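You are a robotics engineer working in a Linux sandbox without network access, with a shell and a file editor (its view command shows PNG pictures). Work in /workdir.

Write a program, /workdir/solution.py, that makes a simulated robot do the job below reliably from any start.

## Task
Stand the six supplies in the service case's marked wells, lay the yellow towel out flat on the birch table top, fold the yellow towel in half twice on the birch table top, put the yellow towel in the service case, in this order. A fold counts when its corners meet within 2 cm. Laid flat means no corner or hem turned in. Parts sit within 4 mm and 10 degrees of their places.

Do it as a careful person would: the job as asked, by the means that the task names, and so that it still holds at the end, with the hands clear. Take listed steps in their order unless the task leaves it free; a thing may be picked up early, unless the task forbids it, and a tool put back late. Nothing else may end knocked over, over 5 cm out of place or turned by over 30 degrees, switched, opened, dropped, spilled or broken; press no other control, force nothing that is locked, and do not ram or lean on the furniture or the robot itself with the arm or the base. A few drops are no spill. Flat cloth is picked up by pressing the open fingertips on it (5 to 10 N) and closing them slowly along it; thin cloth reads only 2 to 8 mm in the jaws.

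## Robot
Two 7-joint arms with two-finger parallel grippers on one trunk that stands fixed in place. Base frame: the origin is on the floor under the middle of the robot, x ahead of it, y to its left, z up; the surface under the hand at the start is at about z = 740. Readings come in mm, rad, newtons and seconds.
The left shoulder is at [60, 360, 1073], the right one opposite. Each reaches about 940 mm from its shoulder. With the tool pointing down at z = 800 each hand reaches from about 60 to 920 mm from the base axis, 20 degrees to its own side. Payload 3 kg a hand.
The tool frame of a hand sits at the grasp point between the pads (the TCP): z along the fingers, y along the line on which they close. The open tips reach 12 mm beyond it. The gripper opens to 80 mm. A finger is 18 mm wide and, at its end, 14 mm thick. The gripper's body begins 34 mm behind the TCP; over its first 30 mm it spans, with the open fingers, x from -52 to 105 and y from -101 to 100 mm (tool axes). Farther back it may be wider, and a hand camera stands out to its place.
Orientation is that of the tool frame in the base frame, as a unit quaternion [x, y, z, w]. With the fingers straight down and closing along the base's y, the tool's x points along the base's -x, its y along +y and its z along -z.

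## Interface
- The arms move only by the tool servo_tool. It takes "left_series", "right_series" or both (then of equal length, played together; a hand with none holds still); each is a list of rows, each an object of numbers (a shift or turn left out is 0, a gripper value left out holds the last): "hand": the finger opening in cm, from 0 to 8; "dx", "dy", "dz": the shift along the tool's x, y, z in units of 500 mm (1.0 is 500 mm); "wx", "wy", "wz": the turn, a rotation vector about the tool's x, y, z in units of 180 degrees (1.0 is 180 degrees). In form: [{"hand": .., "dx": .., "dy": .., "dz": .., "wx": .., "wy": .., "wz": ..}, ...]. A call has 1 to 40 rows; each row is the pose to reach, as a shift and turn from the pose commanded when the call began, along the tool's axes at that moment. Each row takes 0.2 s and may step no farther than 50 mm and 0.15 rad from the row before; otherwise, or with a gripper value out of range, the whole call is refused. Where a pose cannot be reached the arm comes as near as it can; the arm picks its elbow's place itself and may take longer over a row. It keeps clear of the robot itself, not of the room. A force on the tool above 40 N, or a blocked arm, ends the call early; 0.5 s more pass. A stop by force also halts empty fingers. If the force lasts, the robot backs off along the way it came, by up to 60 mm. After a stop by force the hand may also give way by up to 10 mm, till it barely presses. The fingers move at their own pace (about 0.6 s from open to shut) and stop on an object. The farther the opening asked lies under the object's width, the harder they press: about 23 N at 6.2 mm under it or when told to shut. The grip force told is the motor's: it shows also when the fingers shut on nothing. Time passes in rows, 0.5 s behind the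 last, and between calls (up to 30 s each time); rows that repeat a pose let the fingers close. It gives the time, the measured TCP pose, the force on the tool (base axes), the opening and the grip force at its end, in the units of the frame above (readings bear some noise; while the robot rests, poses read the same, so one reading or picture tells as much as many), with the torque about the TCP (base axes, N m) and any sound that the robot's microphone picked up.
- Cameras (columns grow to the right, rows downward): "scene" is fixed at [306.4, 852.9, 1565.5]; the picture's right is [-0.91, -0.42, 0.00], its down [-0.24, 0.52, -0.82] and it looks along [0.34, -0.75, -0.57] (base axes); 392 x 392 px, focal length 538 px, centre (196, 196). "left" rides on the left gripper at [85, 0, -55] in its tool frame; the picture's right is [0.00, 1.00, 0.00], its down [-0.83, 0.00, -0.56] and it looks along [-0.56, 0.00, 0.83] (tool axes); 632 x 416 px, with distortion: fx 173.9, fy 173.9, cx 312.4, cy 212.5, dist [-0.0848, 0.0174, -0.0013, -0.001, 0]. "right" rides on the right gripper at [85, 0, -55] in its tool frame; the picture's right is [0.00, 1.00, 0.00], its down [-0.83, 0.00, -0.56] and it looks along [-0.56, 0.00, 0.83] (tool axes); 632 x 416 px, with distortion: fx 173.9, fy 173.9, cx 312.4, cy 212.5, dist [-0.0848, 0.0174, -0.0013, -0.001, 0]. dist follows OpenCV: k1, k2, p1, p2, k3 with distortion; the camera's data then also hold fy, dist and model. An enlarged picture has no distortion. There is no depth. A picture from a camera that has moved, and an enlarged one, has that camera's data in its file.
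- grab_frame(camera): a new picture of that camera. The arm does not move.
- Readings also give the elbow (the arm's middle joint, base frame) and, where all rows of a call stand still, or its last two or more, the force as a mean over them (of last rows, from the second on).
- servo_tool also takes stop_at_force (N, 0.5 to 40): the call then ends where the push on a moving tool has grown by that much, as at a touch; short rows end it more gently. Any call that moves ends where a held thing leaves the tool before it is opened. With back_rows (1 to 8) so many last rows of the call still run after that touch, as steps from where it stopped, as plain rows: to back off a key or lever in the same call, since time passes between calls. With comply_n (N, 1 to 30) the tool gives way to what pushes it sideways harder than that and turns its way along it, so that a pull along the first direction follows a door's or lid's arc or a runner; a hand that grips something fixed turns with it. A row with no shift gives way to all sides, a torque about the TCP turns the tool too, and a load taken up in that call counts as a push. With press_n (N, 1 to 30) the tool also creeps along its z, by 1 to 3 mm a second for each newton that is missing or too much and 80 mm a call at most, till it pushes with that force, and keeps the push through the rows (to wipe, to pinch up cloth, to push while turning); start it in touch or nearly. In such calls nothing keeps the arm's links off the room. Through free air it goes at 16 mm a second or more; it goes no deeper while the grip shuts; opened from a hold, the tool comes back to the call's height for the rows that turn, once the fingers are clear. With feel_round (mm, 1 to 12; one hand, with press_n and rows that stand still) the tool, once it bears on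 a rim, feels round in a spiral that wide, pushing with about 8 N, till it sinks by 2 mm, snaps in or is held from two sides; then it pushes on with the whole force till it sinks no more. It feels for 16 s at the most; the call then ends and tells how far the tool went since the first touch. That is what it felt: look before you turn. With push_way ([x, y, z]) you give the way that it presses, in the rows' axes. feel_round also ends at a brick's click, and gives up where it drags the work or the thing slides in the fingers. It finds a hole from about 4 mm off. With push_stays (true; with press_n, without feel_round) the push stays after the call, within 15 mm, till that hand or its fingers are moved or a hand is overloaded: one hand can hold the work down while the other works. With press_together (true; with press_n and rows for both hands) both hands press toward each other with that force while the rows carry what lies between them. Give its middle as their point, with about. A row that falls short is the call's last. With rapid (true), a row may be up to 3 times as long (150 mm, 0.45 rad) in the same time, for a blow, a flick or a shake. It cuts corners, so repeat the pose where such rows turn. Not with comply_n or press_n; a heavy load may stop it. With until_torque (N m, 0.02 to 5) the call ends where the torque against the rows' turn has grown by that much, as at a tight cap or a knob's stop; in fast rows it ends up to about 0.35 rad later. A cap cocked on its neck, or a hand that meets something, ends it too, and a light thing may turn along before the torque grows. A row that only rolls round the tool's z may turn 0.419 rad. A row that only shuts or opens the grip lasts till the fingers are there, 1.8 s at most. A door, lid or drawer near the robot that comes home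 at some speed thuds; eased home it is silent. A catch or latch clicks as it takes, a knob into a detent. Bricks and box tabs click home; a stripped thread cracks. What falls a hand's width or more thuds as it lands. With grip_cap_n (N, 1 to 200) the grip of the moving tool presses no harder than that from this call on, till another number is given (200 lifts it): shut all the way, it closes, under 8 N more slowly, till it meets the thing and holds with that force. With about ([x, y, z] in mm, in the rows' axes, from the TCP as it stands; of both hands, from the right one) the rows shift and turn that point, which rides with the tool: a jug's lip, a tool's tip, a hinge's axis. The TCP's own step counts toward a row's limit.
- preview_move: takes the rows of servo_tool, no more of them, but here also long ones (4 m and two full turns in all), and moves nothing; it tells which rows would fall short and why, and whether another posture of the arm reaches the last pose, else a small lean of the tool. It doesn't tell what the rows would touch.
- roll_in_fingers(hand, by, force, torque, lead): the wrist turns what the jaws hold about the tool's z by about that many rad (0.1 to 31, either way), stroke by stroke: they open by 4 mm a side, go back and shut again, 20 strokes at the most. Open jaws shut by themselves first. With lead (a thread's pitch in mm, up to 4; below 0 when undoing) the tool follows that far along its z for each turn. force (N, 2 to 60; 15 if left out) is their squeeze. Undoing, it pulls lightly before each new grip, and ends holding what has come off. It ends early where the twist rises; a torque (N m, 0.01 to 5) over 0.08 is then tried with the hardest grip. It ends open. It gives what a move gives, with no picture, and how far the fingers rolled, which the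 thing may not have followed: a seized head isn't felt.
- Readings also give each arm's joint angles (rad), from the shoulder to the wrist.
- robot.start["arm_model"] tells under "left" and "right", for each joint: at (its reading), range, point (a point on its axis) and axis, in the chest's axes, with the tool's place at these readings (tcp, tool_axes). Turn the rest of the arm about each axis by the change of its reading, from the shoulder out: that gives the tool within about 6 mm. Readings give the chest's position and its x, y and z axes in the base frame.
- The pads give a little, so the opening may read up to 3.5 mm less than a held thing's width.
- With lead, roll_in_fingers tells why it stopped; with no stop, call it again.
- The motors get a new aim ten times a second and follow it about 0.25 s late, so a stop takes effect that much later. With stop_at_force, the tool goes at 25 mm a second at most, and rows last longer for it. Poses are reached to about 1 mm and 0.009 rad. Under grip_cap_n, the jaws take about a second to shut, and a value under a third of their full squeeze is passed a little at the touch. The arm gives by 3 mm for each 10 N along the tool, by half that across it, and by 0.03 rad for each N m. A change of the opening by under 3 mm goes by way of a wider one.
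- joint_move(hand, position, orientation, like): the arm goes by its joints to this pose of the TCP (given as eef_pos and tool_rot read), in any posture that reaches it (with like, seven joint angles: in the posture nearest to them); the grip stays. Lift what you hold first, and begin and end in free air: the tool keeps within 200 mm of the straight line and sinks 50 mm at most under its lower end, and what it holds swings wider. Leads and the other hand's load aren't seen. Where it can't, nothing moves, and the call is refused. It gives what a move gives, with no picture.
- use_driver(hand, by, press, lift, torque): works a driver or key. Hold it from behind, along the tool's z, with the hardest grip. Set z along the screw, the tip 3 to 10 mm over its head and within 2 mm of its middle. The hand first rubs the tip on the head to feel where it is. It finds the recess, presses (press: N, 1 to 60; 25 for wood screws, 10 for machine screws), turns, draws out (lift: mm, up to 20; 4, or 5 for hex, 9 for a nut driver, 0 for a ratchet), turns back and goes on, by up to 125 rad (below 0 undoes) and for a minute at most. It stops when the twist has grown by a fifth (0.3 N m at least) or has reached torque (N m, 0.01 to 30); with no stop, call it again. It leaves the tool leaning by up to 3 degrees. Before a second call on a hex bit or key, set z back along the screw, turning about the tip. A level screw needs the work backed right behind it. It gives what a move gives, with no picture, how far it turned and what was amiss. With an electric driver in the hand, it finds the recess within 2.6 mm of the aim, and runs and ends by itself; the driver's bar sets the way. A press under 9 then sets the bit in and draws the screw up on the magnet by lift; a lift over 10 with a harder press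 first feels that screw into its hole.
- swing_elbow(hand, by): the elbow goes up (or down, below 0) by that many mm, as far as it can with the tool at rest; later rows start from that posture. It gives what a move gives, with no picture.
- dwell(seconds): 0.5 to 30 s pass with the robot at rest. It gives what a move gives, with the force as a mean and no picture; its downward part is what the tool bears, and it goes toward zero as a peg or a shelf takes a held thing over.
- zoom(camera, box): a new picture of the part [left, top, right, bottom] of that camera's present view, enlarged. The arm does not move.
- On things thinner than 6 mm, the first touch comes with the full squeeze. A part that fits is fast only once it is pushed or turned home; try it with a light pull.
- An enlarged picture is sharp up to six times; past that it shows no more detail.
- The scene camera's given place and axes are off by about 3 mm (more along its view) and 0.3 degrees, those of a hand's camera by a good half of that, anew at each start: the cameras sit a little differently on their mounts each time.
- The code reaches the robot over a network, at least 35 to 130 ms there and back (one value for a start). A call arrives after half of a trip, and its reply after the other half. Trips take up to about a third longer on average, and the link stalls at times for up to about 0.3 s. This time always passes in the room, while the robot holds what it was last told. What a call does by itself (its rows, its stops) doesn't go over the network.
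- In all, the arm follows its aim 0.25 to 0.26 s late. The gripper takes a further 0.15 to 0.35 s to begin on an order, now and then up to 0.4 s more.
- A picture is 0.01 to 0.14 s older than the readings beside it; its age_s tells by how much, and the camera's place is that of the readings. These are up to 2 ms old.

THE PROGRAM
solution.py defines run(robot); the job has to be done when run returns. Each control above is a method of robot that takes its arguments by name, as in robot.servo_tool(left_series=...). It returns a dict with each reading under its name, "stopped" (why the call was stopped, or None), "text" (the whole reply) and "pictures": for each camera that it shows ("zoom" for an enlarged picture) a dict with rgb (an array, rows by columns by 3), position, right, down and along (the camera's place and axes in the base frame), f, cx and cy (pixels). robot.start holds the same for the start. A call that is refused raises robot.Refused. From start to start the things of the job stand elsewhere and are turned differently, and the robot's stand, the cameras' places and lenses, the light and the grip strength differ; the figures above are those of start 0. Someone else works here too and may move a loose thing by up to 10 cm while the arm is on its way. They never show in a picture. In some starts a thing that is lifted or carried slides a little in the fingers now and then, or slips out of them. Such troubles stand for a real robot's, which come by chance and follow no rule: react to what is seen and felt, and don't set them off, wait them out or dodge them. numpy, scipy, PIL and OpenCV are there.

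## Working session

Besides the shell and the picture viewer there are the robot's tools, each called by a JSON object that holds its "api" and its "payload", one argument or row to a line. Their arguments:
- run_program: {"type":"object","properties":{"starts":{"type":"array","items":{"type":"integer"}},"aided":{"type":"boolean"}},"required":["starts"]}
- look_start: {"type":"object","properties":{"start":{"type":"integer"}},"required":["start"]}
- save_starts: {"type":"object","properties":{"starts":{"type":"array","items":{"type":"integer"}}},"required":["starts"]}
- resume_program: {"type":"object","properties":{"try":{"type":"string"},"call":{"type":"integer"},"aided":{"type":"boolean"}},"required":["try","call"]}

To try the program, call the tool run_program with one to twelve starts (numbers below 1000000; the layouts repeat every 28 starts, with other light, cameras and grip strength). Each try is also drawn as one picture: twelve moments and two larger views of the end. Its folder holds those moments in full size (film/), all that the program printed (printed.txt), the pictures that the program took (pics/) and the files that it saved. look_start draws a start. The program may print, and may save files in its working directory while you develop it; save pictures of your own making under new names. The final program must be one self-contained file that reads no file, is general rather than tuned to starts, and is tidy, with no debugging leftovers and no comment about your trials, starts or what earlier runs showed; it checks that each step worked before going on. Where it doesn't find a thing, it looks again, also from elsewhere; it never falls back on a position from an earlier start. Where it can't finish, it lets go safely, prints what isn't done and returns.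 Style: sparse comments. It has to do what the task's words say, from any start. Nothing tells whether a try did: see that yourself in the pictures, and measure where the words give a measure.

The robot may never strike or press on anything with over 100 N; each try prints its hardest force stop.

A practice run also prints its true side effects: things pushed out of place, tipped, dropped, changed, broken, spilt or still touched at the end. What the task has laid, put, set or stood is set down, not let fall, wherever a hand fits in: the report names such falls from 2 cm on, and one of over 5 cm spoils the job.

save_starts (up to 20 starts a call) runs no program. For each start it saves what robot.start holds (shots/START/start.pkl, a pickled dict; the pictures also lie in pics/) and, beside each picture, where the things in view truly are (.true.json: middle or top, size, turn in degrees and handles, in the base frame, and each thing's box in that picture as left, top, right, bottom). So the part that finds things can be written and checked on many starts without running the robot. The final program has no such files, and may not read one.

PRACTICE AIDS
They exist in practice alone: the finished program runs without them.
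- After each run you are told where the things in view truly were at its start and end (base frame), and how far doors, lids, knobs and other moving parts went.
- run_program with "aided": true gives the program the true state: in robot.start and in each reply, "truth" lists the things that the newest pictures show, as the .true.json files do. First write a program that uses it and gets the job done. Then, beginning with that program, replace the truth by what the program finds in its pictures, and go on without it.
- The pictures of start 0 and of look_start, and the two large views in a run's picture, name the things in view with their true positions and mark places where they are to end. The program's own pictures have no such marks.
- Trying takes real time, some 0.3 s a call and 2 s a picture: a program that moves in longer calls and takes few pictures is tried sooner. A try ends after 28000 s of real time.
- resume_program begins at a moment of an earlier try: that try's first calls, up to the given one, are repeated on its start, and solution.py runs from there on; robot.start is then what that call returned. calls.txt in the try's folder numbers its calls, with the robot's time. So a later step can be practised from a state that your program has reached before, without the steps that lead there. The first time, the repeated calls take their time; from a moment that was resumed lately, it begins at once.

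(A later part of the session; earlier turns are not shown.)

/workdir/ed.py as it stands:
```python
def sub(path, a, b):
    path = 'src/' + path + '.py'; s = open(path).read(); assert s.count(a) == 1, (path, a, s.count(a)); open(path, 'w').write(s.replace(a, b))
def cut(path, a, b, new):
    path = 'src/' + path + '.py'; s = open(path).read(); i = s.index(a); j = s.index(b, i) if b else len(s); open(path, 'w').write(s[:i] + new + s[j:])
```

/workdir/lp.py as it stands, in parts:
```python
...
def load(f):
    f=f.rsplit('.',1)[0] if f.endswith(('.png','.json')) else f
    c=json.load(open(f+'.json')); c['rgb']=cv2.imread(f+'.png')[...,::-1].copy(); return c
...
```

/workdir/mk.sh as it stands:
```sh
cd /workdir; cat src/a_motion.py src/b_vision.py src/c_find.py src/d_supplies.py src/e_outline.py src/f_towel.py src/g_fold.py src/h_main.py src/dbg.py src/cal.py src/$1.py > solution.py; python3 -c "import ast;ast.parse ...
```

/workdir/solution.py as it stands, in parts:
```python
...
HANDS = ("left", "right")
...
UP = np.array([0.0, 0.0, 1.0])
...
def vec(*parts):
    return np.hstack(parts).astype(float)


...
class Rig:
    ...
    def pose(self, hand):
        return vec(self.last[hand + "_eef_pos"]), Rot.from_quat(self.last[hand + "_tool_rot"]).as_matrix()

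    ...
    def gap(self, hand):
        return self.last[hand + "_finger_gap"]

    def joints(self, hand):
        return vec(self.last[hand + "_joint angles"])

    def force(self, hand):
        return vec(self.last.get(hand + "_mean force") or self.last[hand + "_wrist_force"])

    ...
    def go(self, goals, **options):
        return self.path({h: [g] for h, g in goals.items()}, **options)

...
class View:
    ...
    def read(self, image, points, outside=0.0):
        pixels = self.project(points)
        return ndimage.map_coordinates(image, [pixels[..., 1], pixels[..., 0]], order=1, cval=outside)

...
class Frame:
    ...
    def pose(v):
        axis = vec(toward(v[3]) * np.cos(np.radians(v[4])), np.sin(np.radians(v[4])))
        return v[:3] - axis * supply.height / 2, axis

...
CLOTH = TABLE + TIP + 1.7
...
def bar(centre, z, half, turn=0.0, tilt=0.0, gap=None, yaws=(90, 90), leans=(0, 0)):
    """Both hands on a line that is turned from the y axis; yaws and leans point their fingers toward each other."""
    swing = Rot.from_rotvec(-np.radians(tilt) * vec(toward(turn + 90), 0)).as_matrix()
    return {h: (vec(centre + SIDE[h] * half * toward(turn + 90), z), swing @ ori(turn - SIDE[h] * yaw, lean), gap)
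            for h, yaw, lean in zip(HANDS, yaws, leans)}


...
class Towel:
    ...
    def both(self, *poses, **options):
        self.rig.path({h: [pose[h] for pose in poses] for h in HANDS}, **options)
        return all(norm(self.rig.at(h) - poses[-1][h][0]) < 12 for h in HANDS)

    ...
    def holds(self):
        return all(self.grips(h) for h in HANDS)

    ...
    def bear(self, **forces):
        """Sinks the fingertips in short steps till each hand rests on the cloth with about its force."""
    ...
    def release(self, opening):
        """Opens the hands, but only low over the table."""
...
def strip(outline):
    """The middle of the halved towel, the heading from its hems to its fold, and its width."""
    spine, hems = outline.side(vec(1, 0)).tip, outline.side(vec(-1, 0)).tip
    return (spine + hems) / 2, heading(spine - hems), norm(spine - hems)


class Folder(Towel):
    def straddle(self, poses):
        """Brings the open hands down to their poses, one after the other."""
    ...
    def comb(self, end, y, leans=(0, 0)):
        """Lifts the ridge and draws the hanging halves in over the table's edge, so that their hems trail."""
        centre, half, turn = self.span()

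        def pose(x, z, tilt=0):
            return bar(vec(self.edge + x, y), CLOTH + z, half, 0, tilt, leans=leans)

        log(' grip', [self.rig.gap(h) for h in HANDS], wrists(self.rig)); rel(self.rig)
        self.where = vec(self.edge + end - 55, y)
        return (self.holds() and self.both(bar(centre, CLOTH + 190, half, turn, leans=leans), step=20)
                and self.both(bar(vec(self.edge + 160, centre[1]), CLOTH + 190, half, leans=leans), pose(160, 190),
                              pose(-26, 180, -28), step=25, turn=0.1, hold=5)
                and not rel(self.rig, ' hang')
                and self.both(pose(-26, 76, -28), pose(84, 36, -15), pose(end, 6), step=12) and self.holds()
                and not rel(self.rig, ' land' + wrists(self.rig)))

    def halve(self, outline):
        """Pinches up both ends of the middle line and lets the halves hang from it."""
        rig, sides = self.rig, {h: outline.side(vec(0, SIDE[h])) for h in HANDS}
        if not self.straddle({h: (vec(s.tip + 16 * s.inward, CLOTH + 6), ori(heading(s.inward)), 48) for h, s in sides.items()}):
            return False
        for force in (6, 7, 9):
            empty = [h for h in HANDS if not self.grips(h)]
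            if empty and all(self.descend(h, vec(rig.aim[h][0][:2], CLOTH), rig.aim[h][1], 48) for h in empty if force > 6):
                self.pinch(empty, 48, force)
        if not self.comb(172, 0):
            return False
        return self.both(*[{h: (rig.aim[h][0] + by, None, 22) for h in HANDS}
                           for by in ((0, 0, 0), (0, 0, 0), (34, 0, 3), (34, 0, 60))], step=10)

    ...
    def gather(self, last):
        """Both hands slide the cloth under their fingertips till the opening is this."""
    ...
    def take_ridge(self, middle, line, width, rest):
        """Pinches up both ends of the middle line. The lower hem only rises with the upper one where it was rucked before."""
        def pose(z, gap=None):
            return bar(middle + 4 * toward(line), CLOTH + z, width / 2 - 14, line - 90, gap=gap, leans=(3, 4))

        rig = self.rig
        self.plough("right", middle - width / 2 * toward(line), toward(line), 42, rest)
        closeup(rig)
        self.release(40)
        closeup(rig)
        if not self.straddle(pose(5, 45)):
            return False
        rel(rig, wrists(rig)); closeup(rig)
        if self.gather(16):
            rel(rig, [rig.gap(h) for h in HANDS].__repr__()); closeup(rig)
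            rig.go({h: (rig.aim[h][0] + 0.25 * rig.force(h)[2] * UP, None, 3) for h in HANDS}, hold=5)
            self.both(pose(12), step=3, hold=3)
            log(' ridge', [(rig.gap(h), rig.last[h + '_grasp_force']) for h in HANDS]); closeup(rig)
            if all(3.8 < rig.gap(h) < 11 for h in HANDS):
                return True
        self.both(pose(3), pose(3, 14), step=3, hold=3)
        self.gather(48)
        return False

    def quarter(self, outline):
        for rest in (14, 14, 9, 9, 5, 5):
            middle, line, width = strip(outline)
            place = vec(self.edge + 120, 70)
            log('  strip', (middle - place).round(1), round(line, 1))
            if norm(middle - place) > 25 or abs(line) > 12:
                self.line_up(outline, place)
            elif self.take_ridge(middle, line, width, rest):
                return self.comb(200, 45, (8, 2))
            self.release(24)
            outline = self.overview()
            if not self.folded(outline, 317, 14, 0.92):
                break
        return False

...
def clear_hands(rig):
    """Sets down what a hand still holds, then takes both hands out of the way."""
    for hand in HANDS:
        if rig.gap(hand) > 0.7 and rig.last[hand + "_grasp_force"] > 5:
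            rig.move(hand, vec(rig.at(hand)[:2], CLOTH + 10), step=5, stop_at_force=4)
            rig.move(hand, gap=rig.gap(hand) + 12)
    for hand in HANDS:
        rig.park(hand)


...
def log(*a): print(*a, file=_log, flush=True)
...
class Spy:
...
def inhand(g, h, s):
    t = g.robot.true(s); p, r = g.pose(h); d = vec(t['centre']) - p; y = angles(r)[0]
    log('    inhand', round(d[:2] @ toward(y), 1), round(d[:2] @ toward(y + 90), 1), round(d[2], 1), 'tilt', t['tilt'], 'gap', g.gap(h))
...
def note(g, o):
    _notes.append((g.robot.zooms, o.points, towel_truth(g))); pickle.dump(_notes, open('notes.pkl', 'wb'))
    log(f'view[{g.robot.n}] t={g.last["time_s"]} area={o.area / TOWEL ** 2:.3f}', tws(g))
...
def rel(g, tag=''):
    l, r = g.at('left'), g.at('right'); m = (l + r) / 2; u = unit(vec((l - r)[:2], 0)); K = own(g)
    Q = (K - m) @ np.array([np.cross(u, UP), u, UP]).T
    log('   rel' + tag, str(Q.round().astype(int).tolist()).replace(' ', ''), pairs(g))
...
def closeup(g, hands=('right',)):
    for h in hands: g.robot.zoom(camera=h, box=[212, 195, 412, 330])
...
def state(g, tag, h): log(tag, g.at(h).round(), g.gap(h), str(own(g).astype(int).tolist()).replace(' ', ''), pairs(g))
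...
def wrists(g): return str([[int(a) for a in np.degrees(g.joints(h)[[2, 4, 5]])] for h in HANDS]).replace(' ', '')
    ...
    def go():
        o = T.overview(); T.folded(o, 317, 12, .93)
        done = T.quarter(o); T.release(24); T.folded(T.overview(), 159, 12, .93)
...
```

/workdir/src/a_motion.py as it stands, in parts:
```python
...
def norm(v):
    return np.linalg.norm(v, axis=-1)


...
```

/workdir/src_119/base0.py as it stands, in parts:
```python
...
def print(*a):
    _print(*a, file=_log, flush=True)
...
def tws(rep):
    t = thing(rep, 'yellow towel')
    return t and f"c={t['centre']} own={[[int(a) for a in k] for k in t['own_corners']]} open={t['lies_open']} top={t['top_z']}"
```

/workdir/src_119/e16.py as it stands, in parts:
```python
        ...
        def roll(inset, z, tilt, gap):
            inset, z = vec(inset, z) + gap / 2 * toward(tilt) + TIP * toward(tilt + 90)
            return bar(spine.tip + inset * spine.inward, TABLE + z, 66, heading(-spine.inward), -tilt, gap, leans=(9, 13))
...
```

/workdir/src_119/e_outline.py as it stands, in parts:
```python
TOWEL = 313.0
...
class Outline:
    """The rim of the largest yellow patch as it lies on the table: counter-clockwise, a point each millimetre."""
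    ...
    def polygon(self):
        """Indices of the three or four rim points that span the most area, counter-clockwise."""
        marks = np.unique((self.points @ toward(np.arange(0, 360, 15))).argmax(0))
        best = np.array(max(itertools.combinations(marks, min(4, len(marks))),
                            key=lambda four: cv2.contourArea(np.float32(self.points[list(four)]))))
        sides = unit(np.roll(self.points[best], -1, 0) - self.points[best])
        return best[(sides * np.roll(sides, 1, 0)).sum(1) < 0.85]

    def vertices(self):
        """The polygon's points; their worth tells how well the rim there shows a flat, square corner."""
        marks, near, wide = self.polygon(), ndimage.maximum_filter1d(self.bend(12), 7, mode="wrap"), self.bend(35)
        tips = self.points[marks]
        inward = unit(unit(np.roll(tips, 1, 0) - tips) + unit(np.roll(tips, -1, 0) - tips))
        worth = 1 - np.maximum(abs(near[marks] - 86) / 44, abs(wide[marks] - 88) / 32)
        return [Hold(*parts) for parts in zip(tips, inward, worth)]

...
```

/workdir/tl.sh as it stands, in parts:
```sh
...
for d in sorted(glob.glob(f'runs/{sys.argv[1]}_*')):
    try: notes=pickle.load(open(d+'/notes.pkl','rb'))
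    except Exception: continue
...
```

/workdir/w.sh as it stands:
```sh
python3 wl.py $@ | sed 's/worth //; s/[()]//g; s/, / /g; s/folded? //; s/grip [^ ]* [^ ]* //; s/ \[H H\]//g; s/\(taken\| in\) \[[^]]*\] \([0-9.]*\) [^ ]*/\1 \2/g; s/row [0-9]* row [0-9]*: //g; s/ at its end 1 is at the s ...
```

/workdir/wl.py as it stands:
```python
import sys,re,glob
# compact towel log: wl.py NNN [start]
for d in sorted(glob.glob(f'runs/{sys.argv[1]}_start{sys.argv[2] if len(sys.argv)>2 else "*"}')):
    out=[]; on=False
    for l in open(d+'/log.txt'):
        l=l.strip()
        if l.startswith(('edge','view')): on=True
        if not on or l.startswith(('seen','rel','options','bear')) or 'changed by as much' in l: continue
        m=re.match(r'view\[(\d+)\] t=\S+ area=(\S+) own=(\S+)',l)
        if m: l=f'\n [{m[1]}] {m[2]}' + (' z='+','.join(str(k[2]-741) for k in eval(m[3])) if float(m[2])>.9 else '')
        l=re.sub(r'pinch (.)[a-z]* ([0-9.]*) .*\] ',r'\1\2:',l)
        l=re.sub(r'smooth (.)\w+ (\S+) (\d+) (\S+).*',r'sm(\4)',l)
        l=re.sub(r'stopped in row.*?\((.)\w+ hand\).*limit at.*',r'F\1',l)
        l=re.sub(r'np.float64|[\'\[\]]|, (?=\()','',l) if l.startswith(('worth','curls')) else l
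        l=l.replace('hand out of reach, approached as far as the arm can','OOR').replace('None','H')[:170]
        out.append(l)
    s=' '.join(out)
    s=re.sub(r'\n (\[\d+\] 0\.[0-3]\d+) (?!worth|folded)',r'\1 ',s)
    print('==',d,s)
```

```bash
cd /workdir && cp -r src src_124 && cat > t.py <<'EOF'
from ed import *
cut('g_fold', "        log(' grip', [self.rig.gap(h) for h in HANDS], wrists", "    def halve(", '''        log(' grip', [self.rig.gap(h) for h in HANDS], wrists(self.rig)); rel(self.rig)
        self.where = vec(self.edge + end - 55, y)
        return (self.holds() and self.both(bar(centre, CLOTH + 190, half, turn, leans=leans), step=20)
                and self.both(bar(vec(self.edge + 160, centre[1]), CLOTH + 190, half, leans=leans), pose(160, 190),
                              pose(-26, 180, -28), step=25, turn=0.1, hold=5)
                and self.both(pose(-26, 76, -28), pose(84, 36, -15), pose(end, 6), step=12) and self.holds())

''')
cut('g_fold', "        if self.gather(16):", "    def quarter(", '''        if self.gather(16):
            rel(rig, [rig.gap(h) for h in HANDS].__repr__()); closeup(rig)
            rig.go({h: (rig.aim[h][0] + 0.25 * rig.force(h)[2] * UP, None, 3.1) for h in HANDS}, hold=5)
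            self.both(pose(12), step=3, hold=3)
            log(' ridge', [(rig.gap(h), rig.squeeze(h)) for h in HANDS]); closeup(rig)
            # The upper layer alone is too thin to resist the fingers at this opening.
            if all(rig.squeeze(h) > 4 and 2.4 < rig.gap(h) < 11 for h in HANDS):
                return not rig.go({h: (None, None, 0 if rig.squeeze(h) < 17 else None) for h in HANDS}, hold=3)
        self.both(pose(3), pose(3, 14), step=3, hold=3)
        self.gather(48)
        return False

    def pull_flat(self, middle, line):
        """Slides the strip's halves apart, which takes the ridge out again."""
        start, end = (bar(middle, CLOTH + 5, half, line, gap=80) for half in (120, 136))
        self.release(48)
        if self.straddle(start) and self.bear(left=5, right=5):
            self.rig.go({h: (vec(p[:2], self.rig.aim[h][0][2]), None, None) for h, (p, _, _) in end.items()}, step=2, hold=2)

''')
sub('g_fold', '''                return self.comb(200, 45, (8, 2))
            self.release(24)''', '''                return self.comb(200, 45, (8, 2))
            else:
                self.pull_flat(middle, line)
            self.release(24)''')
sub('a_motion', '''    def joints(self, hand):''', '''    def squeeze(self, hand):
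        return self.last[hand + "_grasp_force"]

    def joints(self, hand):''')
sub('h_main', 'rig.last[hand + "_grasp_force"] > 5', 'rig.squeeze(hand) > 5')
EOF
python3 t.py
cat > build.py <<'EOF'
import re, ast, builtins, sys
parts = 'a_motion b_vision c_find d_supplies e_outline f_towel g_fold h_main'.split()
DBG = ('log(', 'note(', 'rel(', 'closeup(', 'inhand(', 'state(', 'if job: log(', 'for h in hands: log(')
out = []
for p in parts:
    lines = [l for l in open(f'src/{p}.py').read().strip('\n').split('\n') if not l.strip().startswith(DBG)]
    out.append('\n'.join(lines))
s = '\n\n\n'.join(out) + '\n'
tree = ast.parse(s)
names = {n.id for n in ast.walk(tree) if isinstance(n, ast.Name) and isinstance(n.ctx, ast.Load)}
known = set(dir(builtins)) | {n.id for n in ast.walk(tree) if isinstance(n, ast.Name) and isinstance(n.ctx, ast.Store)}
known |= {n.name for n in ast.walk(tree) if isinstance(n, (ast.FunctionDef, ast.ClassDef))} | {n.arg for n in ast.walk(tree) if isinstance(n, ast.arg)}
known |= {a.asname or a.name for n in ast.walk(tree) if isinstance(n, (ast.Import, ast.ImportFrom)) for a in n.names}
print('undefined', names - known)
used = names | {n.attr for n in ast.walk(tree) if isinstance(n, ast.Attribute)}
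print('unused defs', [n.name for n in ast.walk(tree) if isinstance(n, ast.FunctionDef) and n.name not in used and not n.name.startswith('__') and n.name != 'run'])
for f in ast.walk(tree):
    if isinstance(f, ast.FunctionDef):
        st = {n.id for n in ast.walk(f) if isinstance(n, ast.Name) and isinstance(n.ctx, ast.Store)}
        ld = {n.id for n in ast.walk(f) if isinstance(n, ast.Name) and isinstance(n.ctx, ast.Load)}
        if st - ld - {'_'}: print('unused in', f.name, st - ld - {'_'})
for i, l in enumerate(s.split('\n'), 1):
    if re.search(r'truth|robot\.err|robot\.all|open\(|\boff\(|\brel\(', l): print('LEFT', i, l)
    if len(l) > 130: print('long', i, len(l))
open(sys.argv[1] if len(sys.argv) > 1 else 'solution.py', 'w').write(s)
print(s.count('\n'), 'lines')
EOF
python3 build.py clean.py; sh mk.sh e36
```

```text
undefined {'trouble'}
unused defs []
unused in lay {'rig'}
long 638 133
long 780 144
long 1032 134
long 1035 131
long 1095 133
long 1132 135
long 1198 133
long 1246 131
long 1355 131
long 1405 131
1498 lines
```

```bash
cd /workdir && sh w.sh 122
```

```text
== runs/122_start11 edge 236.0 246.0 
 [9] 0.271 c2:69 0.3c1:52 -0.8c0:1 0.4c3:2 0.6 4 110 l0.11:2.0 [21] 0.363 r6:2.6 taut 298 2.0 2.5 [0 0] taut 299 2.0 2.5 [0 0] 
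 [51] 0.234 c1:8 -0.1c0:73 0.6c2:4 0.7c3:45 -0.1 4 110 l0.11:3.1 [65] 0.306 
 [72] 0.321 c3:3 0.7c3:112 -0.4c0:51 0.1c2:80 -0.9 4 112 r0.11:2.1 [83] 0.253 l0.11:2.9 taut 258 2.9 2.1 [H 0] taut 255 2.5 2.1 [H 0] 
 [112] 0.439 c3:121 -0.6c3:2 -0.1c0:3 0.9c1:4 0.7 3 122 l0.11:2.1 
 [125] 0.495 r6:2.9 taut 394 1.9 3.3 [0 H] 
 [140] 0.493 l5:3.4 taut 238 3.4 3.0 
 [167] 0.500 c1:1 0.9c3:25 0.1c2:4 0.9c0:1 1.0 3 72 l0.11:2.2 
 [179] 0.408 r0.11:2.7 taut 376 2.2 2.7 [0 0] 
 [193] 0.482 
 [196] 0.486 l4:3.0 taut 243 2.2 2.7 [H 0] [228] Fl 
 [236] 0.715 c3:4 0.7c2:61 -0.1c1:8 0.9c0:38 -0.5 3 247 hem 1 -89 273 r6:2.8 l6:4.2 taut 251 3.7 2.8 [0 0] 
 [265] 0.694 c0:3 0.9c3:12 0.7c2:63 0.7c1:64 -0.3 1 234 hem 1 -103 278 r6:2.5 [271] left OOR: the arm would meet the other arm; short by 6.0 mm and 0.017 rad REFUSED joint_move it found no way there; nothing moved [272] left OOR: the arm would meet the other arm; short by 23.0 mm and 0.07 rad [274] 
 [281] 0.692 c0:3 0.9c3:9 0.2c2:64 -0.1c1:63 -0.5 3 234 time
== runs/122_start12 edge 234.0 246.0 
 [9] 0.312 c2:5 0.3c0:4 0.7c3:2 0.6c3:82 -0.2 4 80 r0.11:1.7 [19] 0.360 l6:2.4 taut 261 2.4 1.7 [0 -45] taut 261 2.4 1.7 [0 -45] 
 [46] 0.709 c3:40 0.9c0:3 0.9c1:4 0.1c2:29 0.2 3 219 hem 1 -8 312 r6:2.6 l6:2.9 taut 282 2.7 2.6 
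 [75] 1.006 z=1,0,0,0 c3:3 0.3c0:4 0.9c1:4 0.8c2:1 0.6 1 306 smc3:4 
 [84] 1.007 z=1,0,0,0 c3:2 0.5c0:4 0.8c1:5 0.8c2:2 0.6 1 310 hem -1 -90 311 [89] Fr r6:2.6 l6:2.8 taut 293 2.8 2.6 
 [115] 1.008 z=1,0,0,0 c2:1 0.8c3:3 0.6c0:4 0.8c1:3 0.9 0 308 curls c2:1 0c3:3 -1c0:4 1c1:3 0 l6:2.6 r6:2.3 [[3,-4,27],[2,-11,6]] 
 [138] 0.508 [160.3 321.4] 0.967 pairs=[3,4,316,316,318,314] strip [ 36.3 -80. ] 0.1 
 [151] 0.511 [161.3 324.4] 0.957 pairs=[3,2,315,316,317,314] strip [-0.7 -1.1] -0.4 notch [28 28 28 27 27 28 29 34 30 27 26 25 25 25 26] 9.0 ridge [6.9 4.0] [[28,-40,16],[-6,-44,13]] 
 [181] 0.262 [161.3 162.9] 0.978 pairs=[5,5,6,4,9,4] 
 [184] 0.262 [161.3 162.9] 0.977 pairs=[5,5,6,4,9,4] 
 [196] 0.264 [161.4 163.9] 0.976 pairs=[5,5,6,3,8,4] taken 4.3 pairs=[6,5,5,4,8,4] in 4.4 pairs=[6,3,6,3,5,7] 
 [214] 0.258 [164.2 164.9] 0.935 pairs=[5,4,5,4,5,7] PACKED
== runs/122_start5 edge 236.0 246.0 
 [10] 0.298 c2:80 -0.7c1:44 -0.8c0:9 0.3c3:62 0.3 4 118 l0.11:2.6 
 [23] 0.463 r6:2.9 taut 359 2.6 2.9 [0 H] 
 [37] 0.508 
 [40] 0.533 l5:0.2 l8:2.2 taut 256 2.2 2.9 
 [70] 0.628 c1:2 0.7c2:82 0.8c3:3 0.4c0:1 0.5 3 210 hem 1 -69 291 [75] Fr [77] Fr [79] Fr [84] Fr [86] Fr [88] Fr [92] Fr [94] Fr [95] Fr [96] Fr [97] Fr [99] Fr [100] Fr 
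 [104] 0.622 c1:17 -0.4c2:83 0.9c3:1 0.3c0:1 0.6 4 210 r4:2.8 [128] 0.261 [134] Fl [136] Fl l6:2.5 taut 330 2.5 2.4 [0 0] 
 [147] 0.482 
 [150] 0.477 r5:2.8 taut 271 2.7 2.7 [0 H] 
 [174] 0.812 c1:2 0.8c2:0 1.0c3:1 0.5c0:2 0.7 2 260 hem 1 -93 315 r6:2.7 l6:2.4 taut 263 2.3 2.7 [0 H] 
 [205] 0.996 z=2,0,4,0 c0:2 0.7c1:2 0.9c2:1 0.8c3:1 0.5 1 306 smc3:3 
 [214] 0.995 z=2,0,4,0 c0:2 0.8c1:2 0.9c2:1 0.8c3:1 0.6 0 306 curls c0:2 1c1:2 0c2:1 3c3:1 2 l6:2.6 r6:2.6 [[19,-27,27],[13,-28,12]] 
 [237] 0.504 [161.  318.7] 0.963 pairs=[4,1,313,315,314,314] strip [ 36.2 -79.7] 0.2 
 [251] 0.505 [162.4 319.7] 0.953 pairs=[3,2,313,314,313,314] strip [ 0.1 -0.9] 0.3 [263] Fl notch [25 25 25 25 24 25 24 24 24 24 23 24 24 24 24] 1.0 [273] Fl 
 [284] 0.503 [161.3 316.2] 0.967 pairs=[6,8,314,304,310,308] strip [-3.5 -0.5] 0.1 [297] Fl notch [24 24 24 24 25 26 29 34 30 28 26 25 25 25 26] 10.0 ridge [3.6 2.9] [[23,-33,14],[-19,-25,8]] 
 [316] 0.290 [189.4 201.2] 0.747 pairs=[107,123,12,5,118,112] 
 [319] 0.290 c3:1 0.6c3:154 0.9c2:202 0.9c2:91 0.6 0 145 time
== runs/122_start6 edge 238.0 246.0 
 [10] 0.220 c2:41 -1.0c1:42 -0.9c0:2 -0.3c3:5 0.5 6 102 r0.11:3.5 [21] 0.352 l6:2.6 taut 350 2.6 3.2 [H 0] 
 [36] 0.661 
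 [39] 0.676 [45] Fr r5:2.7 taut 288 2.4 2.7 
 [65] 0.978 z=0,17,0,0 c0:3 0.8c3:3 0.9c2:4 0.7c1:8 0.8 0 296 hem 1 6 308 r6:2.7 l6:2.7 taut 281 2.7 2.7 
 [94] 1.007 z=0,23,0,0 c0:3 0.9c3:2 1.0c2:2 0.8c1:11 -0.1 1 303 smc1:4 
 [103] 1.007 z=0,16,0,0 c0:3 0.9c3:2 0.9c2:2 0.8c1:6 0.9 0 311 curls c0:3 0c3:2 -2c2:2 -1c1:6 15 hem -1 -90 312 r6:2.6 
 [122] 0.989 z=0,20,0,0 c0:2 0.9c3:2 0.8c2:2 0.8c1:9 0.9 0 298 hem 1 -93 314 r6:2.6 l6:1.9 taut 255 1.9 2.6 [0 H] 
 [152] 0.859 c1:6 0.8c0:2 0.7c3:1 0.9c2:3 0.8 0 239 hem -1 -84 312 [156] Fr r6:2.5 l6:2.6 taut 297 2.4 2.5 
 [182] 1.006 z=0,21,0,0 c2:3 0.8c1:9 0.8c0:1 0.6c3:3 0.8 0 303 hem 1 -89 314 r6:2.7 l6:1.8 taut 263 1.8 2.7 [0 H] 
 [213] 0.970 z=1,23,0,0 c3:2 0.8c2:2 0.8c1:12 0.3c0:2 0.7 1 287 smc1:10 
 [222] 0.987 z=1,18,0,0 c3:2 0.8c2:2 0.8c1:8 1.0c0:2 0.7 0 301 hem 1 -89 313 r6:2.4 l6:2.7 taut 266 2.6 2.4 [0 H] 
 [252] 0.877 c0:2 0.7c3:2 0.9c2:2 0.9c1:45 0.6 1 260 hem 1 -84 305 [256] Fr r6:2.8 l6:2.3 taut 275 2.2 2.9 [0 H] 
 [282] 0.903 z=0,15,2,0 c1:5 0.9c0:2 0.9c3:5 0.7c2:32 0.8 0 279 time
== runs/122_start7 edge 236.0 246.0 
 [9] 0.214 c2:58 -0.6c0:1 0.2c3:6 -0.1c2:46 -1.0 5 92 l0.11:3.2 [21] 0.336 
 [28] 0.333 c1:44 -0.6c1:27 -0.5c3:7 -0.1c2:64 0.5 5 71 l0.11:2.2 
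 [40] 0.523 r4:2.9 taut 338 2.2 2.9 [45 H] 
 [69] 0.622 
 [72] 0.622 l4:3.1 taut 261 2.5 2.9 [0 H] 
 [111] 0.954 z=5,9,1,1 c3:4 1.0c2:3 1.0c1:5 -0.2c0:3 0.7 2 291 smc1:19 smc3:123 
 [126] 0.978 z=5,9,1,1 c3:3 0.9c2:3 0.9c1:4 0.3c0:3 0.8 1 300 hem 1 -2 300 r6:2.8 l6:2.7 taut 280 2.7 2.8 
 [155] 0.979 z=4,11,0,1 c3:3 0.9c2:3 0.8c1:6 0.7c0:3 0.7 0 303 hem -1 -2 313 r6:2.8 l6:3.9 taut 289 2.2 2.6 
 [184] 0.985 z=4,11,0,1 c3:4 0.8c2:3 0.8c1:5 0.7c0:1 0.9 0 301 hem 1 -4 307 r6:2.9 l6:3.2 taut 295 2.7 2.9 
 [214] 0.954 z=4,10,0,1 c3:3 0.9c2:3 0.6c1:5 0.7c0:2 0.9 0 287 hem -1 -10 312 r6:2.5 [221] Fr l6:3.9 taut 291 2.8 2.5 
 [244] 0.995 z=4,15,0,1 c3:3 0.9c2:3 0.6c1:8 0.4c0:2 0.9 1 302 smc1:4 
 [253] 0.999 z=4,17,0,1 c3:4 0.9c2:3 0.6c1:10 0.6c0:3 0.9 0 307 curls c3:4 2c2:3 0c1:10 13c0:3 5 l6:2.4 r6:2.7 [[11,-14,43],[-3,10,6]] 
 [276] 0.503 [158.8 320.4] 0.97 pairs=[7,5,315,316,319,312] strip [ 40.1 -81.1] -0.2 
 [290] 0.505 [161.6 322.5] 0.949 pairs=[10,6,315,315,318,312] strip [ 0.1 -0.6] -0.6 [303] Fl notch [26 26 26 26 26 26 26 26 27 27 28 28 28 27 27] 1.0 
 [320] 0.503 [162.1 316.3] 0.962 pairs=[9,10,315,303,311,307] strip [-2.  -4.1] -1.6 notch [26 25 25 25 25 25 26 26 26 25 24 24 24 24 24] 1.0 [342] Fl 
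 [353] 0.501 [162.1 317.1] 0.955 pairs=[12,15,316,298,309,305] strip [-2.8 -3.4] -3.2 notch [25 25 25 24 24 25 25 25 25 24 23 24 23 23 24] 1.0 
 [381] 0.499 [162. 317.] 0.952 pairs=[11,12,315,300,309,306] strip [-3.1 -2.6] -3.9 notch [24 25 24 24 26 29 32 33 28 27 25 24 24 25 25] 10.0 ridge [6.9 2.5] 
 [413] 0.492 [163.1 316. ] 0.936 pairs=[12,11,315,300,308,307] strip [-3.8  0.6] -6.0 notch [18 19 20 23 25 26 26 25 24 22 21 21 21 21 22] 4.0 ridge [6.8 2.6] 
 [445] 0.488 [162.4 318.3] 0.924 pairs=[17,12,314,294,303,306] 
 [448] 0.487 [162.2 318.3] 0.925 pairs=[17,12,314,294,303,306] 
 [451] 0.488 c3:7 0.3c2:145 0.8c1:148 0.9c0:3 0.5 2 149 time
== runs/122_start9 edge 236.0 246.0 
 [9] 0.197 c2:5 -0.0c1:29 -0.9c0:4 0.0c3:4 0.2 5 88 l0.11:3.4 [21] 0.393 r6:2.6 taut 347 3.4 2.5 [22 H] 
 [35] 0.576 
 [38] 0.635 l5:2.6 taut 269 2.6 2.5 
 [62] 0.997 z=2,0,0,3 c1:29 -0.0c2:3 0.9c3:2 0.9c0:0 0.8 1 283 smc1:30 
 [71] 0.990 z=2,1,0,3 c1:30 0.1c2:2 0.9c3:1 0.8c0:0 0.9 1 283 hem 1 3 311 r6:2.7 l6:10.3 taut 295 2.9 2.7 
 [101] 0.997 z=0,0,0,1 c1:1 0.3c2:3 0.7c3:2 0.9c0:1 0.8 1 308 smc1:7 
 [110] 0.999 z=0,0,0,1 c1:2 0.8c2:3 0.7c3:2 0.9c0:1 0.8 0 308 curls c1:2 -4c2:3 -3c3:2 0c0:1 0 l6:2.7 r6:2.8 [[11,-14,37],[-1,2,10]] 
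 [133] 0.507 [160.3 319.4] 0.97 pairs=[316,316,2,2,316,316] strip [ 36.5 -80.2] 0.4 
 [146] 0.511 [161.8 320.7] 0.964 pairs=[315,316,2,1,315,316] strip [-2.3 -1.3] 0.1 notch [28 27 27 27 27 27 30 40 32 29 28 27 27 27 27] 13.0 ridge [5.7 2.9] [[26,-37,15],[-3,-48,13]] 
 [173] 0.260 [161.5 161.6] 0.975 pairs=[11,3,11,3,5,13] 
 [176] 0.260 [161.4 161.6] 0.975 pairs=[11,3,11,3,5,13] 
 [189] 0.260 [161.4 162.1] 0.974 pairs=[11,2,11,4,5,13] taken 4.9 pairs=[11,2,12,6,5,13] in 5.0 pairs=[10,4,4,11,9,8] 
 [209] 0.268 [163.2 168.1] 0.957 pairs=[9,3,4,11,9,7] PACKED
```

```bash
cd /workdir && grep -n "limit at" runs/122_start5/log.txt | cut -c1-260 | head -8; ls runs/122_start5; grep -ho "limit at [0-9.]* N\|[0-9.]* N" runs/1[12]*/log.txt | sort | uniq -c | sort -k2 -n | tail -5; sed -n 72,103p runs/122_start5/calls.txt | tr '\n' ';'
```

```text
29:   [75] stopped in row 1 (right hand): the force on the tool passed its limit at 40 N (the readings are from after the stop); the commanded pose is now the measured one
30:   [77] stopped in row 1 (right hand): the force on the tool passed its limit at 40 N (the readings are from after the stop); the commanded pose is now the measured one
31:   [79] stopped in row 1 (right hand): the force on the tool passed its limit at 40 N (the readings are from after the stop); the commanded pose is now the measured one
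33:   [84] stopped in row 1 (right hand): the force on the tool passed its limit at 40 N (the readings are from after the stop); the commanded pose is now the measured one
34:   [86] stopped in row 1 (right hand): the force on the tool passed its limit at 40 N (the readings are from after the stop); the commanded pose is now the measured one
35:   [88] stopped in row 1 (right hand): the force on the tool passed its limit at 40 N (the readings are from after the stop); the commanded pose is now the measured one
37:   [92] stopped in row 5 (right hand): the force on the tool passed its limit at 40 N (the readings are from after the stop); the commanded pose is now the measured one
38:   [94] stopped in row 1 (right hand): the force on the tool passed its limit at 40 N (the readings are from after the stop); the commanded pose is now the measured one
calls.txt
film
film.png
log.txt
notes.pkl
pics
printed.txt
solution.py
      1 limit at 42 N
      1 limit at 43 N
      1 limit at 44 N
     52 limit at 40 N
     74  N
72 161.1 s zoom;73 163.3 s servo_tool;74 164.9 s servo_tool;75 166.2 s servo_tool;76 168.4 s servo_tool;77 169.6 s servo_tool;78 171.8 s servo_tool;79 172.7 s servo_tool;80 174.6 s servo_tool;81 174.7 s zoom;82 177.0 s servo_tool;83 178.6 s servo_tool;84 179.7 s servo_tool;85 181.2 s servo_tool;86 182.5 s servo_tool;87 184.8 s servo_tool;88 185.9 s servo_tool;89 187.9 s servo_tool;90 188.0 s zoom;91 190.2 s servo_tool;92 191.7 s servo_tool;93 193.3 s servo_tool;94 194.3 s servo_tool;95 195.1 s servo_tool;96 195.7 s servo_tool;97 196.8 s servo_tool;98 198.4 s servo_tool;99 199.7 s servo_tool;100 201.0 s servo_tool;101 202.3 s servo_tool;102 205.9 s servo_tool;103 205.9 s zoom;
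```

```bash
cd /workdir && awk '/^view\[103\]/,/^view\[122\]/' runs/122_start6/log.txt | cut -c1-250; sed -n 103,122p runs/122_start6/calls.txt | tr '\n' ';'; echo; sh w.sh 119 | cut -c1-260
```

```text
view[103] t=240.6 area=1.007 own=[[348,-342,741],[355,-34,757],[664,-25,741],[664,-341,741]] open=1.0 top=757.0 
  worth [('c0:3', 0.9), ('c3:2', 0.9), ('c2:2', 0.8), ('c1:6', 0.9)] 0 311
  curls [('c0:3', 0), ('c3:2', -2), ('c2:2', -1), ('c1:6', 15)]
  options [(-0.8, 1, 0), (1.4, -1, -90), (-2.6, -1, 0)]
 hem -1 -90 312
  seen [362. -33.] c1:7
 pinch right 6 [ 0.  0. -0.] [370. -73. 754.] 2.6
  seen [662. -25.] c2:1
view[122] t=278.7 area=0.989 own=[[338,-324,741],[356,-32,761],[663,-24,741],[654,-341,741]] open=0.98 top=761.0 
103 240.8 s zoom;104 242.8 s servo_tool;105 242.9 s zoom;106 245.5 s servo_tool;107 246.3 s servo_tool;108 246.3 s zoom;109 248.5 s servo_tool;110 250.1 s servo_tool;111 255.7 s servo_tool;112 261.8 s servo_tool;113 262.6 s servo_tool;114 262.7 s zoom;115 264.9 s servo_tool;116 267.0 s servo_tool;117 268.2 s servo_tool;118 275.0 s servo_tool;119 275.8 s servo_tool;120 278.7 s servo_tool;121 278.8 s zoom;122 278.9 s zoom;
== runs/119_start1 edge 238.0 246.0 
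 [9] 0.220 c2:25 0.4c1:18 -0.6c0:6 0.5c3:32 -0.2 5 107 l0.08:2.3 
 [23] 0.420 r6:3.4 taut 356 1.9 3.0 [0 H] 
 [38] 0.479 
 [41] 0.483 l5:1.9 taut 232 1.9 3.1 
 [67] 0.925 z=10,0,0,0 c0:3 -0.3c1:3 0.5c2:4 0.9c3:1 0.6 3 290 smc0:10 [80] Fr smc1:3 smc0:89 
 [92] 0.953 z=0,0,0,0 c1:3 0.5c2:3 0.9c3:1 0.6c0:3 0.9 1 291 hem 1 2 312 r6:2.8 l6:2.6 taut 293 2.6 2.8 
 [121] 0.995 z=0,0,0,0 c1:4 0.5c2:4 0.9c3:1 0.8c0:2 0.9 0 309 curls c1:4 2c2:4 0c3:1 0c0:2 1 l6:2.7 r6:2.6 [[15,-18,45],[0,-2,7]] 
 [144] 0.503 [159.4 319.5] 0.967 pairs=[311,318,10,2,320,309] strip [ 39.1 -80.7] -0.1 
 [157] 0.506 [162. 323.] 0.947 pairs=[310,318,11,2,320,308] strip [-0.6 -0.8] -0.3 notch [27 28 27 27 27 27 28 31 30 26 26 26 26 26 26] 7.0 ridge [3.3 2.9] [[2,14,19],[148,22,8]] [179] right OOR: the arm would meet the other arm; short by 6.0 mm and 0.0 rad [1
 [189] 0.166 [103.5 171. ] 0.917 pairs=[67,66,10,12,77,56] 
 [192] 0.167 c2:4 0.7c2:154 0.8c3:157 0.7c0:20 1.0 0 97 r0.11:4.7 [204] 0.197 
 [210] 0.206 c3:57 0.1c2:89 -0.2c1:34 0.7c0:86 1.0 2 94 r0.11:5.0 [221] 0.172 
 [227] 0.189 c3:107 0.6c0:48 -0.5c2:74 -0.3c1:73 0.2 3 119 l0.11:4.7 [239] 0.183 
 [246] 0.198 c1:94 0.1c0:15 0.1c2:95 0.4c1:73 0.7 4 128 r0.08:3.0 [259] 0.340 
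 [266] 0.324 c3:141 0.7c3:113 0.5c2:26 0.0c1:97 -0.2 3 63 time
== runs/119_start10 edge 238.0 246.0 
 [9] 0.195 c3:90 -0.5c2:13 -0.1c0:3 0.1c3:9 -0.0 5 93 l0.08:2.9 [23] 0.311 r6:3.6 taut 323 2.9 3.1 [0 H] 
 [37] 0.424 
 [40] 0.435 l5:2.8 taut 249 2.7 3.1 
 [64] 0.830 c1:31 0.7c2:3 0.9c3:1 0.9c0:2 0.9 1 277 hem 1 -97 285 r6:0.0 r8:1.9 l6:3.6 taut 301 3.6 2.1 [88] Fr 
 [99] 0.881 c0:2 0.9c1:3 0.9c2:2 0.8c3:43 0.7 0 264 hem 1 -103 308 r6:2.6 l6:2.6 taut 293 2.6 2.6 
 [128] 1.010 z=2,0,0,0 c3:3 0.8c0:1 0.8c1:2 0.9c2:2 0.9 0 309 curls c3:3 0c0:1 1c1:2 1c2:2 0 l6:2.8 r6:2.3 [[20,-28,26],[19,-38,15]] 
 [153] 0.505 [161.1 317.3] 0.968 pairs=[318,313,2,5,317,314] strip [ 38.4 -82.3] 0.1 
 [167] 0.507 [162.7 319. ] 0.958 pairs=[317,312,2,5,316,313] strip [-0.8 -1.4] -0.1 [179] Fl notch [28 28 28 28 29 30 32 38 34 30 30 29 29 29 29] 10.0 ridge [3.7 7.8] [[31,-28,20],[-7,-42,12]] 
 [199] 0.263 [162.3 163. ] 0.974 pairs=[5,9,6,9,6,13] 
 [202] 0.263 [162.5 163.1] 0.974 pairs=[5,9,6,9,6,13] 
 [214] 0.264 [162.1 163.4] 0.975 pairs=[4,9,5,9,6,12] taken 4.0 pairs=[6,9,6,8,6,14] in 4.1 pairs=[8,13,17,6,15,12] 
 [230] 0.265 [168.5 168.6] 0.915 pairs=[8,11,17,6,14,13] 
 [233] 0.266 c0:2 0.3c2:143 0.2c2:211 0.8c1:152 0.1 3 154 l0.02:3.1 
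 [252] 0.476 r0.02:2.4 taut 385 2.8 2.4 [0 H] 
 [274] 0.532 
 [277] 0.529 l4:3.0 taut 293 3.0 2.4 
 [315] 0.891 c0:2 0.6c1:3 0.8c2:1 0.7c3:2 0.8 0 248 time
== runs/119_start13 edge 238.0 246.0 
 [9] 0.262 c3:76 -1.0c2:45 -0.4c0:5 0.2c3:0 0.8 5 76 l0.08:1.9 [23] 0.383 r6:4.4 taut 354 2.0 4.3 [0 H] 
 [37] 0.546 
 [40] 0.554 l5:2.5 taut 270 2.5 4.2 
 [64] 0.937 z=4,0,0,0 c1:15 0.0c2:9 0.7c3:1 0.7c0:1 1.0 2 277 smc1:15 smc1:130 
 [83] 0.974 z=3,0,0,0 c1:15 0.2c2:3 0.8c3:1 0.6c0:1 0.9 1 288 hem 1 -6 308 r6:2.7 l6:3.4 taut 297 2.7 2.7 
 [112] 1.012 z=2,0,0,0 c1:3 0.6c2:2 0.9c3:1 0.8c0:1 1.0 0 310 curls c1:3 -1c2:2 -3c3:1 0c0:1 1 l6:2.8 r6:3.2 [[13,-18,29],[0,0,10]] 
 [136] 0.507 [161.4 320. ] 0.961 pairs=[311,318,8,4,319,310] strip [ 38.5 -80.6] -0.8 
 [149] 0.508 [163.5 320.5] 0.949 pairs=[310,317,8,3,318,309] strip [-1.7 -0.4] -0.5 [160] Fl [163] Fl notch [25 25 25 25 25 26 26 26 26 25 25 25 24 24 24] 2.0 [170] Fl 
 [177] 0.504 [165.3 320. ] 0.933 pairs=[309,315,8,5,317,307] strip [-3.1  1.3] -0.2 [189] Fl notch [24 24 24 24 26 30 34 35 31 27 24 23 23 23 23] 11.0 ridge [3.8 2.5] [[37,-36,23],[-12,-35,11]] 
 [206] 0.311 [200.7 210.5] 0.721 pairs=[9,4,118,124,122,120] 
 [209] 0.311 c0:3 0.9c1:155 0.9c1:209 0.7c3:104 0.2 1 148 r0.04:2.5 [226] 0.399 l0.11:2.4 taut 377 2.3 2.5 [0 0] 
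 [241] 0.465 r0.06:2.5 taut 255 2.5 2.5 [0 H] 
 [268] 0.956 z=7,4,0,0 c3:2 0.9c0:2 0.9c1:20 -0.1c2:2 0.8 1 276 smc1:14 
 [277] 0.955 z=7,0,0,0 c3:3 0.8c0:2 0.9c1:16 -0.1c2:2 0.8 1 279 time
== runs/119_start2 edge 236.0 246.0 
 [10] 0.284 c2:87 -0.7c1:55 -0.6c0:2 0.3c3:2 0.4 5 116 r0.11:2.2 
 [20] 0.443 l6:2.9 taut 341 2.4 2.2 [H -22] 
 [35] 0.607 
 [38] 0.607 r5:2.5 taut 276 2.4 2.6 
 [61] 1.006 z=0,14,3,2 c0:4 0.8c3:3 0.8c2:2 0.9c1:8 0.7 0 312 curls c0:4 -3c3:3 -2c2:2 4c1:8 14 smc1:7 
 [73] 1.004 z=0,12,3,2 c0:3 0.9c3:2 0.9c2:1 0.9c1:7 0.7 0 313 curls c0:3 -6c3:2 -5c2:1 0c1:7 12 hem 1 -1 314 r6:2.6 l6:2.7 taut 297 2.7 2.6 
 [105] 1.013 z=0,12,2,1 c0:3 0.9c3:3 0.9c2:1 0.9c1:7 0.8 0 312 curls c0:3 -4c3:3 -4c2:1 0c1:7 12 smc1:9 
 [116] 1.010 z=0,13,2,1 c0:4 0.9c3:4 0.9c2:2 0.9c1:7 0.8 0 312 curls c0:4 -3c3:4 0c2:2 4c1:7 15 hem -1 0 315 r6:1.6 [125] Fr l6:2.6 taut 282 2.5 1.6 
 [147] 0.963 z=1,12,2,1 c0:3 0.2c3:4 1.0c2:2 1.0c1:7 0.9 1 281 smc0:13 
 [159] 0.945 z=3,11,2,1 c0:3 0.9c3:4 0.9c2:2 1.0c1:6 0.9 0 281 hem 1 -10 316 r6:2.7 l6:2.8 taut 296 2.4 2.5 
 [188] 0.995 z=2,12,0,2 c0:3 0.9c3:5 0.9c2:1 0.8c1:6 0.9 0 309 curls c0:3 -2c3:5 -2c2:1 0c1:6 12 smc1:5 
 [200] 0.993 z=2,12,0,2 c0:3 0.9c3:4 0.9c2:2 0.7c1:6 0.8 0 310 curls c0:3 -3c3:4 -3c2:2 -1c1:6 14 hem -1 5 317 r6:2.8 l6:2.5 taut 294 2.5 2.8 
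 [232] 0.800 c0:2 0.9c3:4 1.0c2:13 0.5c1:6 0.9 1 256 time
== runs/119_start4 edge 238.0 246.0 
 [9] 0.250 c3:66 -0.5c2:34 0.4c0:2 0.2c3:5 0.8 4 70 l0.11:1.7 
 [21] 0.461 r6:4.0 taut 366 1.7 3.7 [0 H] 
 [35] 0.513 
 [38] 0.529 l5:2.7 taut 262 2.7 3.4 [57] Fr 
 [62] 0.631 c1:5 0.4c2:82 0.8c3:3 0.4c0:3 0.5 3 216 hem 1 -69 287 [67] Fr [68] Fr [69] Fr [71] Fr [72] Fr [73] Fr r6:5.2 l6:0.0 l8:3.0 [88] right OOR: joint 4; short by 4.0 mm and 0.0 rad [89] right OOR: joint 4; short by 22.0 mm and 0.07 rad taut 237 2.5 5.2 
 [108] 0.652 c0:42 0.7c1:2 0.3c2:27 0.0c3:3 0.5 3 231 l4:3.7 [133] 0.308 r6:0.0 [145] Fr r8:2.8 taut 322 3.1 2.8 [0 0] 
 [156] 0.474 
 [159] 0.490 l5:6.3 taut 233 3.6 2.8 [H 0] 
 [185] 0.521 c2:29 -0.1c0:45 0.1c0:1 0.7c1:16 0.0 3 44 hem -1 -95 292 r0.02:2.6 l0.08:2.1 taut 281 2.1 2.6 
 [224] 0.992 z=0,0,0,0 c1:13 -0.0c2:3 0.8c3:1 1.0c0:3 0.9 1 299 smc1:13 
 [235] 0.989 z=0,0,0,0 c1:14 0.1c2:2 0.8c3:1 0.9c0:2 0.9 1 298 time
== runs/119_start8 edge 234.0 246.0 
 [9] 0.239 c2:77 -0.7c2:47 -0.5c0:3 0.5c3:10 0.6 4 112 l0.11:2.4 
 [22] 0.445 r6:1.9 taut 379 2.4 1.8 [0 H] 
 [37] 0.582 
 [40] 0.591 l5:2.6 taut 264 2.6 1.8 [58] Fr 
 [65] 0.832 c1:39 0.8c2:60 0.9c3:4 0.7c0:2 0.9 0 247 hem -1 -89 312 r6:3.0 l6:2.6 taut 299 2.6 3.0 
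 [95] 0.979 z=0,0,13,0 c0:5 0.9c1:6 0.6c2:9 0.9c3:1 0.8 0 304 curls c0:5 -2c1:6 -1c2:9 25c3:1 0 
 [102] 0.980 z=0,0,13,0 c0:4 0.9c1:5 0.5c2:9 0.9c3:1 0.9 0 302 curls c0:4 -6c1:5 -5c2:9 20c3:1 -1 l6:2.5 r6:2.4 [[15,-21,32],[-1,3,8]] 
 [125] 0.516 [169.9 338.1] 0.881 pairs=[26,43,315,315,340,290] 
 [128] 0.518 c0:4 0.8c0:151 0.8c2:133 0.7c3:1 0.6 0 151 l4:3.2 [153] 0.350 
 [161] 0.347 c2:3 0.5c2:145 -0.3c0:12 -0.1c3:112 0.8 3 143 l0.11:1.9 [174] 0.322 
 [182] 0.304 c0:145 0.9c0:4 0.2c2:46 0.4c2:154 0.9 2 142 l0.11:3.0 [195] 0.285 
 [202] 0.298 c2:123 -0.5c3:24 -0.4c0:62 0.5c1:32 -0.1 5 121 r0.02:2.4 [221] 0.340 l6:3.2 taut 252 3.1 2.5 [0 0] taut 249 3.1 2.5 [0 0] 
 [251] 0.401 c3:88 0.9c2:5 0.8c0:3 0.7c1:88 0.5 1 123 time
```

```bash
cd /workdir && cat > t.py <<'EOF'
import pickle, glob, numpy as np
exec(open('clean.py').read())
for d in sorted(glob.glob('runs/119_*') + glob.glob('runs/122_*') + glob.glob('runs/100_*') + glob.glob('runs/083_*')):
    try: N = pickle.load(open(d + '/notes.pkl', 'rb'))
    except Exception: continue
    for i, (z, pts, t) in enumerate(N):
        o = Outline.__new__(Outline); o.points = pts; o.area = cv2.contourArea(np.float32(pts))
        if o.area / TOWEL ** 2 < 0.965: continue
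        m = o.polygon()
        if len(m) < 4 or min(c.worth for c in o.vertices()) < 0.45: continue
        n = len(pts)
        ch = norm(pts[m] - pts[np.roll(m, -1)]); inner = norm(pts[(m - 28) % n] - pts[(np.roll(m, -1) + 28) % n])
        K = np.array(t['own_corners']); nxt = ''
        if i + 1 < len(N):
            a2 = cv2.contourArea(np.float32(N[i + 1][1])) / TOWEL ** 2
            if a2 < 0.6:
                K2 = np.array(N[i + 1][2]['own_corners']); nxt = sorted(int(norm(K2[a] - K2[b])) for a, b in ((0, 1), (2, 3), (1, 2), (0, 3)))[:2]
        s = np.argmin(pts[m] @ [1, 1]); R = lambda a: np.roll(a, -s).round().astype(int).tolist()
        print(d[5:].replace('_start', ':'), round(o.area / TOWEL ** 2, 3), R(ch), R(inner), int(K[:, 2].max() - 741), int(t['top_z'] - 741), nxt)
EOF
python3 t.py | sed 's/, /,/g'
```

```text
083:0 1.0 [311,314,317,307] [311,316,317,307] 13 13 
083:0 1.001 [314,314,317,312] [313,316,317,310] 12 12 [6,14]
083:1 0.973 [304,310,311,294] [298,310,313,302] 1 14 
083:1 1.004 [312,314,309,314] [315,317,312,315] 1 5 [3,6]
083:1 0.975 [308,314,315,303] [308,314,314,309] 11 21 
083:1 1.005 [311,310,315,317] [314,312,314,316] 12 12 [15,16]
083:12 1.01 [315,314,309,313] [315,315,314,316] 4 6 [4,5]
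083:14 1.003 [311,307,312,306] [320,314,312,311] 0 9 [2,6]
083:3 1.002 [314,310,312,313] [315,310,315,315] 15 15 
083:3 1.0 [315,309,313,312] [315,310,315,315] 16 16 
083:3 0.996 [314,308,313,310] [314,309,315,314] 16 16 [3,19]
083:8 1.009 [313,313,316,314] [313,316,316,313] 12 12 [7,15]
083:8 0.988 [312,315,312,301] [313,315,307,310] 14 14 
083:8 0.988 [312,314,311,304] [313,314,308,312] 15 15 
083:8 0.991 [312,314,311,305] [314,315,308,312] 15 15 [2,18]
100:0 1.0 [307,311,311,312] [311,314,311,315] 0 9 [1,2]
100:14 1.006 [314,310,317,314] [314,312,327,316] 14 14 [2,5]
100:2 0.991 [311,302,314,306] [312,307,315,311] 16 16 
100:3 0.995 [311,307,314,313] [315,308,315,314] 16 16 [3,8]
100:7 1.006 [315,312,309,314] [317,311,314,316] 15 15 [5,17]
100:9 0.989 [313,307,306,312] [314,310,306,315] 9 12 [15,20]
119:1 0.995 [311,313,311,309] [315,316,314,313] 0 15 [2,9]
119:10 1.01 [313,314,316,309] [315,315,318,312] 2 6 [1,4]
119:13 1.012 [314,313,315,310] [315,316,317,313] 2 7 [4,8]
119:2 1.006 [312,314,318,315] [313,312,315,316] 14 14 
119:2 1.004 [313,314,317,316] [314,312,315,316] 12 12 
119:2 1.013 [312,315,318,316] [312,316,316,316] 12 12 
119:2 1.01 [312,315,316,315] [312,316,314,314] 13 13 
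119:2 0.995 [309,311,310,315] [307,314,315,314] 12 12 
119:2 0.993 [310,310,310,317] [306,314,312,316] 12 12 
119:8 0.979 [308,312,304,310] [312,316,301,314] 13 13 
119:8 0.98 [309,312,302,310] [313,316,301,314] 13 13 [25,42]
122:12 1.007 [311,312,311,310] [316,316,316,312] 1 7 
122:12 1.008 [315,308,313,313] [316,311,316,317] 1 7 [3,3]
122:5 0.996 [311,306,306,311] [313,311,311,315] 4 8 
122:5 0.995 [311,306,309,312] [313,311,312,315] 4 7 [1,3]
122:6 0.978 [309,308,296,304] [311,311,306,300] 17 17 
122:6 1.007 [313,313,312,311] [316,315,314,311] 16 16 
122:6 0.989 [314,314,313,298] [316,315,313,301] 20 20 
122:6 1.006 [314,303,312,313] [316,311,315,316] 21 21 
122:6 0.987 [313,301,309,313] [314,304,315,314] 18 18 
122:7 0.979 [309,305,303,313] [312,311,303,312] 11 11 
122:7 0.985 [308,307,301,313] [310,312,303,315] 11 11 
122:7 0.999 [311,307,312,314] [314,311,313,315] 17 17 [5,7]
122:9 0.999 [312,312,308,313] [315,314,311,318] 1 9 [2,2]
```

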